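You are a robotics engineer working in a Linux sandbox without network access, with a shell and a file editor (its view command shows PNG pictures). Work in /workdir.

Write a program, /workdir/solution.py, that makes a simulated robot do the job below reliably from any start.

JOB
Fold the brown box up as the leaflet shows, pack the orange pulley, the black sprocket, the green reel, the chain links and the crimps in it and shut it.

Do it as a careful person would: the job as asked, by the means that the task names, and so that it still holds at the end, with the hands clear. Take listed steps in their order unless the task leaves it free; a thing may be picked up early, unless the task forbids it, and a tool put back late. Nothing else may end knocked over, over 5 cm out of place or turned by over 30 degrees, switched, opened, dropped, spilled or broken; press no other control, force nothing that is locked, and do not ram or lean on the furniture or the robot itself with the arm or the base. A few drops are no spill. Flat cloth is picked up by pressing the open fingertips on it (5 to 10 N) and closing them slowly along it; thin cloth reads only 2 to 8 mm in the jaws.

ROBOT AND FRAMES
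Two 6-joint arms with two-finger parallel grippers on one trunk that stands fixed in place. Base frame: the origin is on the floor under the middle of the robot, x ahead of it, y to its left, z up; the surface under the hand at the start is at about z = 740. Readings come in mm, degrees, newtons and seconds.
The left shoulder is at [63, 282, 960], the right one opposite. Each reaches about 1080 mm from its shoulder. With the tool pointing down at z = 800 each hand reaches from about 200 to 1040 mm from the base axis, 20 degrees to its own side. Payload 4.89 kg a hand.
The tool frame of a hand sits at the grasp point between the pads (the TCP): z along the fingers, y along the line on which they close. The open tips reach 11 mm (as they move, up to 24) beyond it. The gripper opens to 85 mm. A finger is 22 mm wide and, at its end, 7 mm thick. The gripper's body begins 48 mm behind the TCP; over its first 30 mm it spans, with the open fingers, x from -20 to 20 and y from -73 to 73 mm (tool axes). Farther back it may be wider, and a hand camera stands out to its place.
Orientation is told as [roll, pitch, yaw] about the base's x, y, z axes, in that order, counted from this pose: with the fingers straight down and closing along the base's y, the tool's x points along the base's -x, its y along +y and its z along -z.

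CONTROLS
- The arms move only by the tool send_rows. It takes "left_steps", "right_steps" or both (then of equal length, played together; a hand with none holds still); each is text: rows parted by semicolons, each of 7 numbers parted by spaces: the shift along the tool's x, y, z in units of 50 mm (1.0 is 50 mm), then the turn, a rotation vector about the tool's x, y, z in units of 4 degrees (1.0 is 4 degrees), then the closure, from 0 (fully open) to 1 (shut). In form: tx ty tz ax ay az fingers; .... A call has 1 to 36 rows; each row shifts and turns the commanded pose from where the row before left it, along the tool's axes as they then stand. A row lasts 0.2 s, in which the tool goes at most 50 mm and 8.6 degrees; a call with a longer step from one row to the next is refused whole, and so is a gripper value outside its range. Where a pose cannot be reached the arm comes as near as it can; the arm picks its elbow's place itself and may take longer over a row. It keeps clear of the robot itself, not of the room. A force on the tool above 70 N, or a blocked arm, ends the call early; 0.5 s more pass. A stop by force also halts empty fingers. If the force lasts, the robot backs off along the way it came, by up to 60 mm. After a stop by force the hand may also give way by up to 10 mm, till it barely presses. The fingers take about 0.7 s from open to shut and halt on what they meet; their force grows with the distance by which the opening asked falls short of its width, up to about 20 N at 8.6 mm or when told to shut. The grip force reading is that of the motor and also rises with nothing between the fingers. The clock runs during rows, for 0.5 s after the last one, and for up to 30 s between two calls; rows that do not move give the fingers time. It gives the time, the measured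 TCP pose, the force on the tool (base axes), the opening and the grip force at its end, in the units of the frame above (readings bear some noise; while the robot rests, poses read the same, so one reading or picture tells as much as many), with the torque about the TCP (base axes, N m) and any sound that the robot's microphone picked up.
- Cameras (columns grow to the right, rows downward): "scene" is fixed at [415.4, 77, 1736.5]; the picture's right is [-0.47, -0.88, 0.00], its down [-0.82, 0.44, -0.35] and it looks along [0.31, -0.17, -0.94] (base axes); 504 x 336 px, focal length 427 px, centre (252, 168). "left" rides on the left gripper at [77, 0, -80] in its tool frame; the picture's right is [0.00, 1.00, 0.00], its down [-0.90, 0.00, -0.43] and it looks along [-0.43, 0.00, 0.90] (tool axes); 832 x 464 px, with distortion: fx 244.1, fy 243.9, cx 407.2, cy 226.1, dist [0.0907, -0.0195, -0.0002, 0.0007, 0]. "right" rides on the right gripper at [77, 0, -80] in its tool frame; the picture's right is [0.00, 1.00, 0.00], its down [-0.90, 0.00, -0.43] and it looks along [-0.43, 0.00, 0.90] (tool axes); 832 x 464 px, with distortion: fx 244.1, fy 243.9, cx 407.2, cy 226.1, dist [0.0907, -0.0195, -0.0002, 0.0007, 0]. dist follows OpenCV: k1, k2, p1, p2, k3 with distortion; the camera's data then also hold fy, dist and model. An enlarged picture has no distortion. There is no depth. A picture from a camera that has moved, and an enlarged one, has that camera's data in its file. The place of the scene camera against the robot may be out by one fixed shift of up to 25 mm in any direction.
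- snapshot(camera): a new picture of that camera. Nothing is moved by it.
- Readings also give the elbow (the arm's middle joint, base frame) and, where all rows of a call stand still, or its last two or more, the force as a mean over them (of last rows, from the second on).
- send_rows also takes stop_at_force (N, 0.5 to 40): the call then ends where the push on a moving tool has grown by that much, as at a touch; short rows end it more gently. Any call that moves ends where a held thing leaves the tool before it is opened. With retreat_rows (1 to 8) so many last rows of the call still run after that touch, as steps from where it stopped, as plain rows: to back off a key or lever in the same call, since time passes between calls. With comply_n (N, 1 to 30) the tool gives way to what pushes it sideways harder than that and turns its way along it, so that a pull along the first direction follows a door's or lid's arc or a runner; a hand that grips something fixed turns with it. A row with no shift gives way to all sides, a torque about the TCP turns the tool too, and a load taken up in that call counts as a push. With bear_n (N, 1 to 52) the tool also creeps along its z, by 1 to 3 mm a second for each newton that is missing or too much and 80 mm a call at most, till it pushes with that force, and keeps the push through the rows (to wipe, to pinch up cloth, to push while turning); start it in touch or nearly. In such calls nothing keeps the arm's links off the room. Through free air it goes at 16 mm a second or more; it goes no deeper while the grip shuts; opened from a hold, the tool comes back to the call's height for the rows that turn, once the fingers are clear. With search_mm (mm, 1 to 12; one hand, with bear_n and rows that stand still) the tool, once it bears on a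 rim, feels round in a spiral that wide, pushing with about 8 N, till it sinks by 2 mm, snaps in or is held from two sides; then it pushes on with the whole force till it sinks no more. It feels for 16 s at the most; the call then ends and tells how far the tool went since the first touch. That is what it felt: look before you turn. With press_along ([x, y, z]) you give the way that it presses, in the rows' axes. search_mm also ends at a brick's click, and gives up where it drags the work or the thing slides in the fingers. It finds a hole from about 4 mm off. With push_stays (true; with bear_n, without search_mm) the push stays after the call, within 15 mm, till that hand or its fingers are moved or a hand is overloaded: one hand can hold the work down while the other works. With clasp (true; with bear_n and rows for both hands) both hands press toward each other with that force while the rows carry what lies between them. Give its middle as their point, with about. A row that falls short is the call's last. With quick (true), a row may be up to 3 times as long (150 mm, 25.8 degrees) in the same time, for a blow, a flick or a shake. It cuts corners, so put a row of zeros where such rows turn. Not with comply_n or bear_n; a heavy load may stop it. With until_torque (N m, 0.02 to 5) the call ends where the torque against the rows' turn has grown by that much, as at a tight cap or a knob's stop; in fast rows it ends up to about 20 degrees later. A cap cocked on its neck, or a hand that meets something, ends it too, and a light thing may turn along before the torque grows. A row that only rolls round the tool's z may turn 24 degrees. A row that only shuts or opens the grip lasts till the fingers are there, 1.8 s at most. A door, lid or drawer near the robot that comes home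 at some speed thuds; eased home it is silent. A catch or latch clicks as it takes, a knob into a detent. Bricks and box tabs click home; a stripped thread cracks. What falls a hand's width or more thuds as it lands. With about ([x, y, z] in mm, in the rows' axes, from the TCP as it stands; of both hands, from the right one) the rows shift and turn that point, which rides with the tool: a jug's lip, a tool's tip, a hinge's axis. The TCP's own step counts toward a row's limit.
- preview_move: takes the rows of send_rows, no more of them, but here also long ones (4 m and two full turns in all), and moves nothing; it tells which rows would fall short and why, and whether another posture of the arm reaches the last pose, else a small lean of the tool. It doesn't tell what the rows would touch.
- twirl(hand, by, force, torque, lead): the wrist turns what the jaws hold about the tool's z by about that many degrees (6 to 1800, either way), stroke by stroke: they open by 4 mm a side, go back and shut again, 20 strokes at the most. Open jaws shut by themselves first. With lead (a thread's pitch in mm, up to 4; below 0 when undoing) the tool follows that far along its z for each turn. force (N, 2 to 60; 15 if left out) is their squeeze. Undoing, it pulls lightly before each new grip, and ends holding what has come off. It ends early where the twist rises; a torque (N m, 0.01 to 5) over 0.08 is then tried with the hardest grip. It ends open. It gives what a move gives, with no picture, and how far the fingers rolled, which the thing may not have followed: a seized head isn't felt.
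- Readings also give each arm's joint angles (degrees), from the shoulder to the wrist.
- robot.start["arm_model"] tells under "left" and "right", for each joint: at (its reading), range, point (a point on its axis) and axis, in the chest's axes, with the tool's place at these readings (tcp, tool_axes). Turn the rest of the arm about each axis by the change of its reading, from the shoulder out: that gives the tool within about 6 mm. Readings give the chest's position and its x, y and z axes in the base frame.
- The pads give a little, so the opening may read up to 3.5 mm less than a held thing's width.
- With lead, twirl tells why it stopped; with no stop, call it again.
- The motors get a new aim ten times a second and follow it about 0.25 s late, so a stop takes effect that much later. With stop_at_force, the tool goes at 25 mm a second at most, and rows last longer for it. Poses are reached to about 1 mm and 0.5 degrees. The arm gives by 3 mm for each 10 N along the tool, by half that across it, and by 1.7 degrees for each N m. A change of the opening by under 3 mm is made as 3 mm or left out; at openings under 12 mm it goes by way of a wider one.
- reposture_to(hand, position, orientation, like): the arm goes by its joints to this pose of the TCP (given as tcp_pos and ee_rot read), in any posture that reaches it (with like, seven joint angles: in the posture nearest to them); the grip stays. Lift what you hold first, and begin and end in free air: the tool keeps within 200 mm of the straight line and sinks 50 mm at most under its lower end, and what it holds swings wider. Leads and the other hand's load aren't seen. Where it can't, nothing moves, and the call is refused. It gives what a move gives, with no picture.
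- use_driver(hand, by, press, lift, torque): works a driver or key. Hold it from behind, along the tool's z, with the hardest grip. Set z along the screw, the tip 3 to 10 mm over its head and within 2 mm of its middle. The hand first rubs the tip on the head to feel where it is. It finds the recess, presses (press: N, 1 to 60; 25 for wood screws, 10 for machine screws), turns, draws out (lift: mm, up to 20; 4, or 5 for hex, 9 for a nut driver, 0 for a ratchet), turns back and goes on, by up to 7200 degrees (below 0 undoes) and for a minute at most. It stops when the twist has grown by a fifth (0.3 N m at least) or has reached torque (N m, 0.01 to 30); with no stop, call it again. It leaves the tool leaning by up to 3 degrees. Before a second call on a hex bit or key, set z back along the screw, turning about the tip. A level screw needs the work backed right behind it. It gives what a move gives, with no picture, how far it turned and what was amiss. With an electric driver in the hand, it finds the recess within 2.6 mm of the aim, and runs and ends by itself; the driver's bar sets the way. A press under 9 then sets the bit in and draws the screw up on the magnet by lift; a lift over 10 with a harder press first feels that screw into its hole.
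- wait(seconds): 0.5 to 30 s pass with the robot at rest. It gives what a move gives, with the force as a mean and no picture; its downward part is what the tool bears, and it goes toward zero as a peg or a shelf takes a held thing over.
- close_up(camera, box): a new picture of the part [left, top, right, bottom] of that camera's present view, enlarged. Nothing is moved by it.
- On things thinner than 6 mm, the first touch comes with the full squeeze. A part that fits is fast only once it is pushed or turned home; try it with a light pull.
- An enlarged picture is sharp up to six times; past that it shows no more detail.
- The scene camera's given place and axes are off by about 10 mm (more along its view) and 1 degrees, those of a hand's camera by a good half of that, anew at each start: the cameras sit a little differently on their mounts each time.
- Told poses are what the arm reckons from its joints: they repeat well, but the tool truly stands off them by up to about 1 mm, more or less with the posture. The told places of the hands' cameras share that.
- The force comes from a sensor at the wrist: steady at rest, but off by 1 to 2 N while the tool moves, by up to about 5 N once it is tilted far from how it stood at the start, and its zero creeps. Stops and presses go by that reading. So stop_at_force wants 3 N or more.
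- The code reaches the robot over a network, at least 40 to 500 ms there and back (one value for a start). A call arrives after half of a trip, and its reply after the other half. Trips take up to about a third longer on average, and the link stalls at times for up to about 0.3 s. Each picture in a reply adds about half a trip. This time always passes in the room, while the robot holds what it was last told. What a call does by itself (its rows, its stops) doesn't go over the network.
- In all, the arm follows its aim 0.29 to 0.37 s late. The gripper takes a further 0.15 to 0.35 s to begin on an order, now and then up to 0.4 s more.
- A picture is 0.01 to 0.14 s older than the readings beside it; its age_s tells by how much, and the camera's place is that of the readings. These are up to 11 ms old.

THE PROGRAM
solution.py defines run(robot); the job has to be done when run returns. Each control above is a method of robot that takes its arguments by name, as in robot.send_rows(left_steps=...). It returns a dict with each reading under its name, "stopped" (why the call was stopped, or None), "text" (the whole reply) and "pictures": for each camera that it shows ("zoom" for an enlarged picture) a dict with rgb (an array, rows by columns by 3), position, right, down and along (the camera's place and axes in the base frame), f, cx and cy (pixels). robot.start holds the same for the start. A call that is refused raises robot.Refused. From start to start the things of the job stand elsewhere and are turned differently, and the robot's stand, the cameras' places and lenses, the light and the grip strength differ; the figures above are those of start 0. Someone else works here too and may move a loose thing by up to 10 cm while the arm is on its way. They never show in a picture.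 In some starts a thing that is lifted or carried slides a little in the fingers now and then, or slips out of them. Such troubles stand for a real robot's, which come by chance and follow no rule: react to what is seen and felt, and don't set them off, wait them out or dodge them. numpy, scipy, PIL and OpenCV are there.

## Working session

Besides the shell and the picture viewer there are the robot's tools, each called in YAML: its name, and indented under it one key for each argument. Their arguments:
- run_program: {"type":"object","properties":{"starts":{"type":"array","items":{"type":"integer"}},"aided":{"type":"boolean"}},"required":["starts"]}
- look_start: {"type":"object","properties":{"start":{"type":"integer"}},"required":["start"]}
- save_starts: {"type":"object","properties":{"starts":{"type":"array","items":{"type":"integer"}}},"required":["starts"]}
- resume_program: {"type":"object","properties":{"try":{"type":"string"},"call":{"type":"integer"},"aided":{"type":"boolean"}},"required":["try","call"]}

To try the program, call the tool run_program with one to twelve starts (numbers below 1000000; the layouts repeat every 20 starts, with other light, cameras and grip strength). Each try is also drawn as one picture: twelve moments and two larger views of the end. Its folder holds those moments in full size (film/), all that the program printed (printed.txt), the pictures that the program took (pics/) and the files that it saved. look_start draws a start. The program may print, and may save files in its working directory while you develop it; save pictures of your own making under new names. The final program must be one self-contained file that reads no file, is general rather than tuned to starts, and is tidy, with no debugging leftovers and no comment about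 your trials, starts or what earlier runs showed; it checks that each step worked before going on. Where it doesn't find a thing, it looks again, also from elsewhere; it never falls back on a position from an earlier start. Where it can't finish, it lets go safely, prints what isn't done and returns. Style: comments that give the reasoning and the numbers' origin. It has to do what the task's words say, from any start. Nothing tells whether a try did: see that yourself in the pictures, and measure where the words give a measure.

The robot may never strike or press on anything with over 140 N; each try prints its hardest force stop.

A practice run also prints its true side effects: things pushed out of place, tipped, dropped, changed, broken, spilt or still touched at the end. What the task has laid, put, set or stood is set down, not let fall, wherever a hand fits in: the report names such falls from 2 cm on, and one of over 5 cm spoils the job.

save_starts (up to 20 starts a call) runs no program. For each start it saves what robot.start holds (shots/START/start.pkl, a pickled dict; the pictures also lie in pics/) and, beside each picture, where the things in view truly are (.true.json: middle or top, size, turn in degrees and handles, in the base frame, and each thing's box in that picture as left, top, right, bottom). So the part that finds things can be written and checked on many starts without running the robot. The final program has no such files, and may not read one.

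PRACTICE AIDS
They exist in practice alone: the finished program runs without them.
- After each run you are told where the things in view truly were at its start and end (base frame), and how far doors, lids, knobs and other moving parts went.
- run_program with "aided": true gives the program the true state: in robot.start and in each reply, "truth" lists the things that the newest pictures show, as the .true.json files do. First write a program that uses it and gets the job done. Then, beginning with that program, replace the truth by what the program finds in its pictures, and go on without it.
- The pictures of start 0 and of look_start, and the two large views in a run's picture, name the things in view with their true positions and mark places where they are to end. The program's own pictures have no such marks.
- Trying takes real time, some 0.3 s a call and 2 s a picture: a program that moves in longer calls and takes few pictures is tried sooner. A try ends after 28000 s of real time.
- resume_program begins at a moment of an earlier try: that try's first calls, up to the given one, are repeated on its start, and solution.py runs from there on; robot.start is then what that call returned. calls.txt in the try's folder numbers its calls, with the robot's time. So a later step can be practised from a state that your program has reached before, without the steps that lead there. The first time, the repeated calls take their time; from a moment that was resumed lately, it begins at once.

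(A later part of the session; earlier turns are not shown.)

View /workdir/runs/088_start402/film.png

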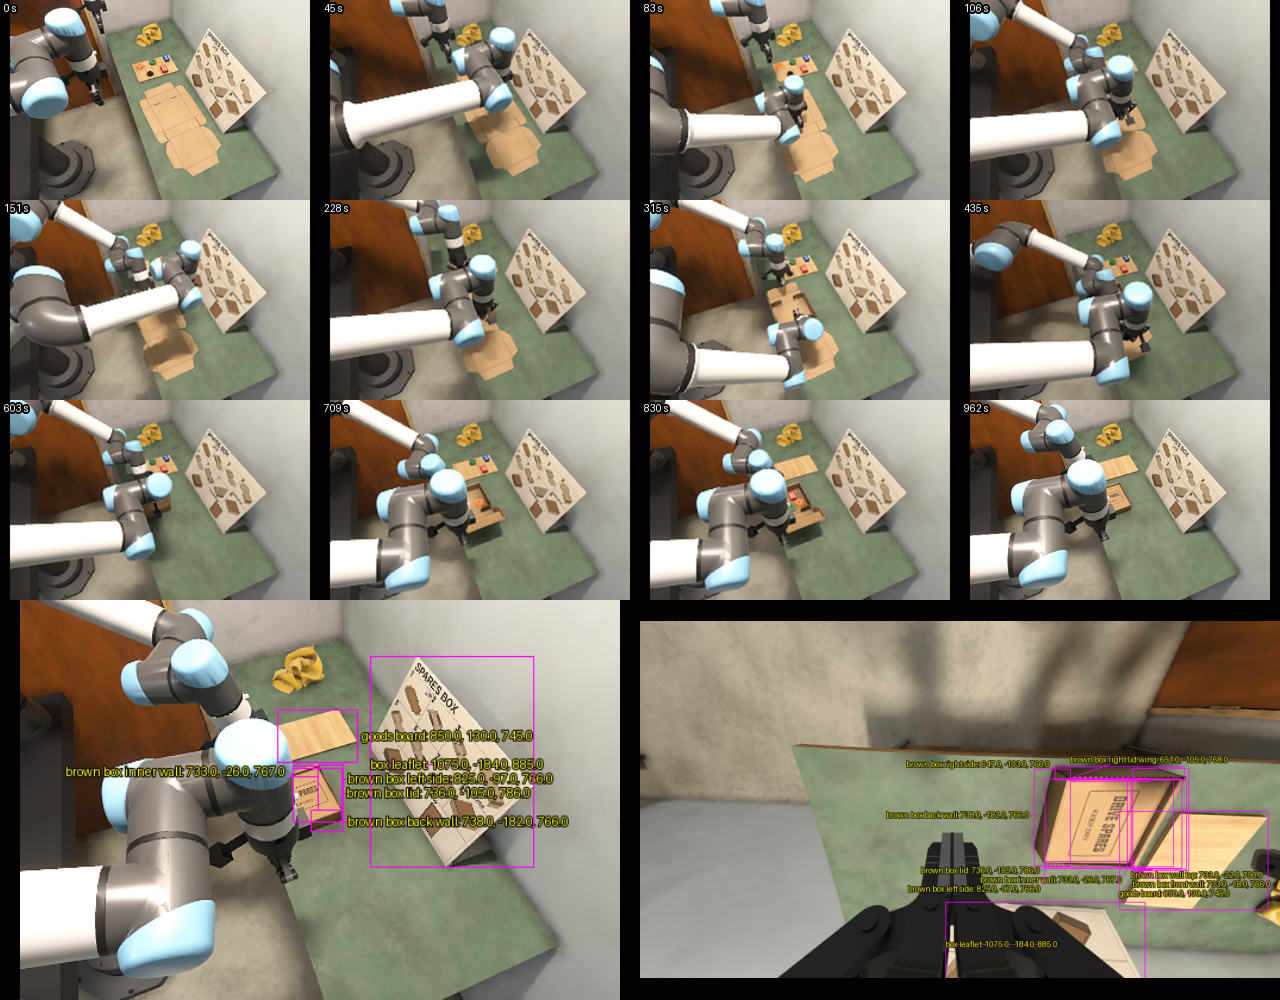

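```bash
cd /workdir && sed -n 1,420p solution.py
```

```text
"""Folds a mailer box from its flat blank, packs five parts into it and shuts it.

The box is modelled as rigid panels on hinges. Fitting that model's outline to the hand cameras'
pictures tells where the box stands and at what angle each crease has come to rest; all moves are
planned in the box's own frame. One hand pins the card to the table while the other folds, in the
leaflet's order: sides, ears, front wall (rolled over the ears till its tabs click), the lid's wings
and flap, back wall. The left hand then packs the parts, and the right one tucks the lid in.

Lengths are in mm, angles in degrees and forces in newtons.
"""
import re
from contextlib import suppress

import cv2
import numpy as np
from scipy.optimize import least_squares
from scipy.spatial.transform import Rotation

LEFT, RIGHT = 'left', 'right'
TABLE_Z = 740.0                 # given with the task; felt for where a millimetre matters
UP = np.array([0.0, 0.0, 1.0])


class Stuck(Exception):
    """A step did not work, and trying it again did not help."""


# ---------------------------------------------------------------- geometry

def sind(angle):
    return np.sin(np.radians(angle))


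def cosd(angle):
    return np.cos(np.radians(angle))


def heading(azimuth):
    return np.array([cosd(azimuth), sind(azimuth), 0.0])


def turn(axis, angle):
    """Rotation matrix: `angle` degrees about the unit vector `axis`."""
    return Rotation.from_rotvec(np.radians(angle) * np.asarray(axis, float)).as_matrix()


def wrap(angle, period=360.0):
    return (angle + period / 2) % period - period / 2


FINGERS_DOWN = np.diag([-1.0, 1.0, -1.0])       # the tool's axes at roll = pitch = yaw = 0


def tool(spin=0.0, lean=0.0, toward=0.0):
    """Tool axes: fingers down, spun about the vertical, the body then leant toward an azimuth.

    Spin 0 closes along y with the camera on the -x side; spin 90 closes along x.
    """
    return turn(heading(toward + 90), lean) @ turn(UP, spin) @ FINGERS_DOWN


def tip_reach(width):
    """How far the finger tips stand beyond the TCP: 11 mm open, 24 mm shut.

    The fingers swing on 57.5 mm links, which stand 37 mm outward when open.
    """
    return np.sqrt(57.5 ** 2 - (37 - (85.4 - width) / 2) ** 2) - 33


FINGER_WIDTH, FINGER_THICKNESS = 22.0, 7.5
KNUCKLE = 13.0                  # from pad face to the finger's back, from 6 mm above the tip on


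def corner_drop(axes, width=0.0):
    """Height of the middle of the finger tips over their lowest corner."""
    return FINGER_WIDTH / 2 * abs(axes[2, 0]) + (width / 2 + FINGER_THICKNESS) * abs(axes[2, 1])


class Frame:
    """A frame that lies on the table, at (x, y) and turned by yaw."""

    def __init__(self, x=0.0, y=0.0, yaw=0.0):
        self.pose = np.array([x, y, yaw], float)
        self.origin = np.array([x, y, TABLE_Z])
        self.axes = turn(UP, yaw)

    def to_base(self, points):
        return np.asarray(points, float) @ self.axes.T + self.origin

    def from_base(self, points):
        return (np.asarray(points, float) - self.origin) @ self.axes


TABLE = Frame()


# ---------------------------------------------------------------- the blank
# The box's frame has its origin under the middle of the base, v toward the front wall and u
# across. Sizes are in mm, measured on the flat blank with the hand cameras. The card is 3 mm
# thick and hinges in its middle plane.

CARD = 3.0
SIDE_U, WALL_V, EAR_V = 89.0, 81.5, 78.5        # creases of the sides, end walls and ears
WING_U, LID_V, FLAP_V = 85.0, -130.3, -283.0    # creases of the wings, the lid and its flap
RIDGE_V, INNER_V, INNER_END = 130.4, 136.5, 182.4
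SIDE_HEIGHT, WING_HEIGHT, FLAP_HEIGHT = 48.0, 39.3, 39.0
RIDGE_Z = 52.0                                  # top of the rolled front wall
SIDES = {'near': -1, 'far': 1}                  # sign of u


def rectangle(u0, u1, v0, v1):
    return [(u0, v0), (u1, v0), (u1, v1), (u0, v1)]


def symmetric(half):
    return half + [(-u, v) for u, v in reversed(half)]


class Panel:
    """A flat piece of the blank: its outline, and the crease that ties it to its parent."""

    def __init__(self, outline, parent=None, crease=(0, 0), outward=(0, 1)):
        self.outline = np.array(outline, float)
        self.parent = parent
        self.crease = np.array([crease[0], crease[1], CARD / 2])
        self.axis = np.array([outward[1], -outward[0], 0.0])
        # Points every 5 mm along the edges, clear of the corners, and the edges' directions.
        points, tangents = [], []
        for a, b in zip(self.outline, np.roll(self.outline, -1, axis=0)):
            length = np.linalg.norm(b - a)
            count = int((length - 2) // 5)
            for offset in (np.arange(count) - (count - 1) / 2) * 5:
                points.append((a + b) / 2 + (b - a) * offset / length)
                tangents.append((b - a) / length)
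        self.edge = np.c_[points, np.full(len(points), CARD / 2)]
        self.tangent = np.c_[tangents, np.zeros(len(points))]


def make_panels():
    """The blank's panels, each after its parent."""
    panels = {
        'base': Panel(rectangle(-SIDE_U, SIDE_U, -WALL_V, WALL_V)),
        'front wall': Panel(rectangle(-90.5, 90.5, WALL_V, RIDGE_V), 'base', (0, WALL_V)),
        'ridge': Panel(rectangle(-86, 86, RIDGE_V, INNER_V), 'front wall', (0, RIDGE_V)),
        'inner wall': Panel(symmetric([(86, INNER_V), (83, INNER_END), (66, INNER_END), (64, 185.4),
                                       (33, 185.4), (31, INNER_END)]), 'ridge', (0, INNER_V)),
        'back wall': Panel(rectangle(-SIDE_U, SIDE_U, LID_V, -WALL_V), 'base', (0, -WALL_V), (0, -1)),
        'lid': Panel(rectangle(-WING_U, WING_U, FLAP_V, LID_V), 'back wall', (0, LID_V), (0, -1)),
        'flap': Panel(symmetric([(80, FLAP_V), (68, FLAP_V - FLAP_HEIGHT)]), 'lid', (0, FLAP_V), (0, -1)),
    }
    for name, s in SIDES.items():
        def mirrored(outline):
            return [(s * u, v) for u, v in outline]
        panels[name + ' side'] = Panel(
            mirrored(rectangle(SIDE_U, SIDE_U + SIDE_HEIGHT, -EAR_V, EAR_V)), 'base', (s * SIDE_U, 0), (s, 0))
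        panels[name + ' front ear'] = Panel(
            mirrored([(91.5, EAR_V), (135, EAR_V), (135, 118), (124.5, 137.3), (91.5, 137.3)]),
            name + ' side', (0, EAR_V))
        panels[name + ' back ear'] = Panel(
            mirrored([(92.3, -134), (125, -134), (135, -115), (135, -EAR_V), (92.3, -EAR_V)]),
            name + ' side', (0, -EAR_V), (0, -1))
        panels[name + ' wing'] = Panel(
            mirrored([(WING_U, -275.5), (124.3, -260.5), (124.3, -180), (117, -165), (108, -152), (101, -144),
                      (93, -138.8), (WING_U, -137.3)]), 'lid', (s * WING_U, 0), (s, 0))
    return panels


PANELS = make_panels()


def folded(angles, frame=None):
    """For each panel, the rotation and shift from the flat blank to where it stands.

    Creases left out of `angles` are flat. The result is in the base frame if `frame` is given.
    """
    places = {'base': (frame.axes, frame.origin) if frame else (np.eye(3), np.zeros(3))}
    for name, panel in PANELS.items():
        if panel.parent:
            rotation, shift = places[panel.parent]
            if angles.get(name):
                fold = turn(panel.axis, angles[name])
                rotation, shift = rotation @ fold, rotation @ (panel.crease - fold @ panel.crease) + shift
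            places[name] = rotation, shift
    return places


def slab(name, places):
    """The corners of a panel's two faces."""
    rotation, shift = places[name]
    outline = PANELS[name].outline
    return [np.c_[outline, np.full(len(outline), z)] @ rotation.T + shift for z in (0.0, CARD)]


# ---------------------------------------------------------------- seeing the box
# Things are told apart by the logs of colour ratios, which shadows leave alone, counted from the
# green table's own values in the same picture:
#               red / green     red / blue
#     floor        +0.16           +0.1
#     card      +0.2 to +0.6    +0.3 to +0.9     (the more where card lights card)

def hues(rgb):
    return (np.log(rgb[..., 0] / rgb[..., k]) for k in (1, 2))


def true_colours(rgb):
    """The picture smoothed, with clipped channels rebuilt, and balanced so that the lit table is a grey of 150."""
    clipped = rgb > 249
    rgb = rgb + 4                   # black is to have no hue
    # A colour cast trades red for blue, so the table's excess of green over both stays at 0.24 to 0.4.
    red, warm = hues(cv2.GaussianBlur(rgb, (0, 0), 2))
    table = (abs(warm - 2 * red - 0.33) < 0.13) & (abs(warm) < 0.45) & (rgb[..., 1] > 50) & ~clipped.any(axis=2)
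    gains = (1.14, 1.0, 1.2)        # those of an average camera
    if table.sum() > 1000:
        tint = np.median(red[table]), np.median(warm[table])
        gains = np.exp([-tint[0], 0, tint[1] - tint[0]]) * 150 / np.percentile(rgb[table][:, 1], 80)
    r, g, b = cv2.split(rgb * np.float32(gains))
    # From card to wood to the pulley, green / blue grows from 1.1 to 1.5 and red / green from 1.3 to 2.
    # White paper, which clips in blue too, and the yellow duster are left alone.
    g = np.where(clipped[..., 1] & ~clipped[..., 2], np.maximum(g, 1.1 * b), g)
    r = np.where(clipped[..., 0] & (g < 1.55 * b), np.maximum(r, 1.13 * g * (g / b) ** 1.6), r)
    return cv2.GaussianBlur(cv2.merge([r, g, b]), (0, 0), 0.9)


class View:
    """A hand camera's picture without distortion, and where the camera stood."""

    def __init__(self, hand, picture, mount):
        self.hand = hand
        self.focal = np.array([picture['f'], picture.get('fy', picture['f'])])
        self.centre = np.array([picture['cx'], picture['cy']])
        matrix = np.diag([*self.focal, 1.0])
        matrix[:2, 2] = self.centre
        rgb, distortion = picture['rgb'].astype(np.float32), np.array(picture.get('dist', np.zeros(5)), float)
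        self.rgb = cv2.undistort(rgb, matrix, distortion)
        self.filled = cv2.undistort(np.ones_like(rgb[..., 0]), matrix, distortion) > 0.5     # all but a black border
        self.told_position = np.array(picture['position'], float)
        self.told_axes = np.array([picture['right'], picture['down'], picture['along']], float)
        self.set_mount(mount)

        self.smooth = true_colours(self.rgb)
        self.red, self.warm = hues(self.smooth)
        self.light = self.smooth[..., 1]
        self.table = (abs(self.red) < 0.085) & (abs(self.warm) < 0.15) & (self.light > 30)
        self.card = (self.red > 0.13) & (self.red < 0.7) & (self.warm > 0.22) & (self.light > 32)
        self.backdrop = self.table | (self.warm < 0.18) & (self.light > 55)

    def set_mount(self, mount):
        """Corrects the told place by the mount's error: a shift (mm) and a turn (degrees)."""
        self.position = self.told_position + mount[:3] @ self.told_axes
        self.axes = Rotation.from_rotvec(np.radians(mount[3:])).as_matrix() @ self.told_axes

    def project(self, points):
        local = (points - self.position) @ self.axes.T
        return local[..., :2] / np.maximum(local[..., 2:], 10.0) * self.focal + self.centre

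    def on_plane(self, pixels, z):
        """Where the rays of these pixels meet the level plane at height z."""
        pixels = np.asarray(pixels, float)
        rays = np.concatenate([(pixels - self.centre) / self.focal, np.ones(pixels.shape[:-1] + (1,))], -1)
        rays = rays @ self.axes
        return self.position + rays * (z - self.position[2]) / np.minimum(rays[..., 2:], -0.05)

    @staticmethod
    def lookup(image, pixels):
        """The image's nearest values; zero outside it."""
        column, row = np.moveaxis(np.round(pixels).astype(int), -1, 0)
        inside = (column >= 0) & (column < image.shape[1]) & (row >= 0) & (row < image.shape[0])
        return image[np.where(inside, row, 0), np.where(inside, column, 0)] * inside

    def paint(self, polygons):
        """A mask of the picture, set where any of these polygons (base frame) would show."""
        mask = np.zeros(self.red.shape, np.uint8)
        for polygon in polygons:
            corners = np.clip(self.project(polygon), -2e4, 2e4)
            cv2.fillPoly(mask, [np.round(corners * 16).astype(np.int32)], 1, shift=4)
        return mask


class Outline:
    """Points of the box that should lie on its outline in a view, and where that is seen to run."""

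    def __init__(self, view, places):
        self.view = view
        covered = view.paint([face for name in PANELS for face in slab(name, places)])
        names, points, normals = [], [], []
        for index, (name, panel) in enumerate(PANELS.items()):
            rotation, shift = places[name]
            middle = panel.edge @ rotation.T + shift
            pixel = view.project(middle)
            along = view.project(middle + panel.tangent @ rotation.T) - pixel
            across = along[:, ::-1] * [1, -1] / np.maximum(np.linalg.norm(along, axis=1, keepdims=True), 1e-6)
            thickness = view.project(middle + rotation[:, 2]) - pixel
            for normal in (across, -across):
                # Of the edge's two faces, the one that stands farther out draws the outline.
                point = panel.edge + np.outer(np.sign((thickness * normal).sum(1)), UP * CARD / 2)
                rim = view.project(point @ rotation.T + shift)
                free = view.lookup(view.filled, rim)
                for distance in (2.5, 4.5):
                    free &= view.lookup(covered, rim + distance * normal) == 0
                names.append(np.full(free.sum(), index))
                points.append(point[free])
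                normals.append(normal[free])
        self.panel, self.point, self.normal = map(np.concatenate, (names, points, normals))
        self.found = np.zeros(len(self.panel), bool)
        self.seen = np.zeros((len(self.panel), 2))

    def placed(self, places):
        rotations, shifts = (np.array(part)[self.panel] for part in zip(*places.values()))
        return np.einsum('nij,nj->ni', rotations, self.point) + shifts

    def match(self, places, reach):
        """Seeks across the outline, `reach` pixels each way, for the nearest step off the card."""
        if not len(self.panel):
            return
        view, rim = self.view, self.view.project(self.placed(places))
        steps = np.arange(-reach - 3, reach + 3.1, 0.5)
        pixels = (rim[:, None] + steps[:, None] * self.normal[:, None]).astype(np.float32)
        colour = cv2.remap(view.smooth, pixels[..., 0], pixels[..., 1], cv2.INTER_LINEAR,
                           borderMode=cv2.BORDER_REPLICATE)
        warm = np.log(colour[..., 0] / colour[..., 2])
        # The step lies where the colour is an even mix of those 2.5 pixels to either side.
        count = len(steps) - 11
        inner, here, after, outer = (slice(k, k + count) for k in (0, 5, 6, 11))
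        mix = colour[:, inner] + colour[:, outer]
        level = np.log(mix[..., 0] / mix[..., 2])
        before, behind = warm[:, here] - level, warm[:, after] - level
        step = (view.lookup(view.card, pixels[:, inner]) & view.lookup(view.backdrop, pixels[:, outer])
                & (before >= -0.004) & (behind < 0.004) & (before > behind))
        offset = steps[here] + 0.5 * before / np.maximum(before - behind, 1e-6)
        best = np.argmin(np.where(step, abs(offset), np.inf), axis=1)
        rows = np.arange(len(best))
        self.found = step[rows, best]
        self.seen = rim + np.where(self.found, offset[rows, best], 0)[:, None] * self.normal

    def errors(self, places):
        return ((self.view.project(self.placed(places)) - self.seen) * self.normal).sum(1)[self.found]

    def tally(self, places):
        """How many points agree with the picture, and how many have bare table on their card side."""
        inside = self.view.project(self.placed(places)) - 3.5 * self.normal
        bare = self.view.table & (self.view.light > 60)     # the dark gripper's hue is mere noise
        return int((abs(self.errors(places)) < 1.5).sum()), int(self.view.lookup(bare, inside).sum())


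def search_box(view, frame, angles, shift, swing):
    """Tries all places within `shift` mm and `swing` degrees; gives the one that suits the view best."""
    places = folded(angles, frame)
    outline = Outline(view, places)
    if len(outline.panel) < 20:
        return frame
    pick = slice(None, None, max(1, len(outline.panel) // 120))
    rim = outline.placed(places)[pick]
    outward = outline.normal[pick] @ view.axes[:2]
    outward -= np.outer(outward[:, 2], np.ones(3)) * (rim - view.position) / (rim - view.position)[:, 2:]
    outward /= np.linalg.norm(outward, axis=1, keepdims=True)
    evidence = view.card.astype(np.float32) - view.table
    best = frame.pose
    for step, shift, swing in ((10.0, shift, swing), (3.0, 12.0, 4.0)):
        probes = [frame.from_base(rim + side * step * outward) for side in (-1, 1)]
        grid = np.mgrid[-shift:shift + 1:step, -shift:shift + 1:step].reshape(2, -1).T + best[:2]
        offsets = np.c_[grid, np.zeros(len(grid))][:, None]
        scores = []
        for yaw in best[2] + np.arange(-swing, swing + 0.1, step / 3):
            inside, outside = (view.lookup(evidence, view.project(Frame(0, 0, yaw).to_base(p) + offsets))
                               for p in probes)
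            score = (inside - outside).sum(1)
            scores.append((score.max(), *grid[score.argmax()], yaw))
        best = np.array(max(scores)[1:])
    return Frame(*best)


def search_crease(view, frame, angles, name, board):
    """Tries all angles of one crease; gives the one that covers most card and least backdrop.

    Of angles that the view cannot tell apart, it is the one nearest to what is expected.
    """
    evidence = (view.card * 1.0 - view.backdrop) * (1 - view.paint([board.corners]))
    scores = {}
    for angle in range(0, 111, 5):
        places = folded({**angles, name: angle}, frame)
        covered = view.paint([face for panel in PANELS for face in slab(panel, places)])
        scores[angle] = evidence[covered > 0].sum() - 3 * abs(angle - angles[name])
    return max(scores, key=scores.get)


class Fit:
    """Fits the box's outline to views: its place, its loose creases and, if asked, the camera mounts.

    `doubts` tells for each loose crease how far, in degrees, it may be off the given angle.
    """

    def __init__(self, views, frame, angles, doubts, mounts=None):
        hands = list(mounts or ())
        start = np.concatenate([frame.pose, [angles.get(name, 0.0) for name in doubts]]
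                               + [mounts[hand] for hand in hands])
        # The mounts are off by about 5 mm and 0.5 degrees, as the task says.
        spread = np.concatenate([[30, 30, 10], list(doubts.values())] + [[5, 5, 5, 0.6, 0.6, 0.6]] * len(hands))

        def adopt(values):
            self.frame = Frame(*values[:3])
            self.angles = {**angles, **dict(zip(doubts, values[3:]))}
            self.mounts = dict(zip(hands, values[3 + len(doubts):].reshape(-1, 6)))
            for view in views:
                if view.hand in self.mounts:
                    view.set_mount(self.mounts[view.hand])
            return folded(self.angles, self.frame)

        def residuals(values, outlines, tolerance):
            places = adopt(values)
            errors = np.concatenate([outline.errors(places) for outline in outlines])
            # Errors along one edge go together, so a point counts as good to only two pixels;
            # those beyond the tolerance count ever less.
            soft = np.sign(errors) * tolerance * np.sqrt(np.log1p((errors / tolerance) ** 2))
            return np.concatenate([soft / 2, (values - start) / spread])

        values = start
        for reach in (16, 8, 4, 3):
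            places = adopt(values)
            outlines = [Outline(view, places) for view in views]
            for outline in outlines:
```

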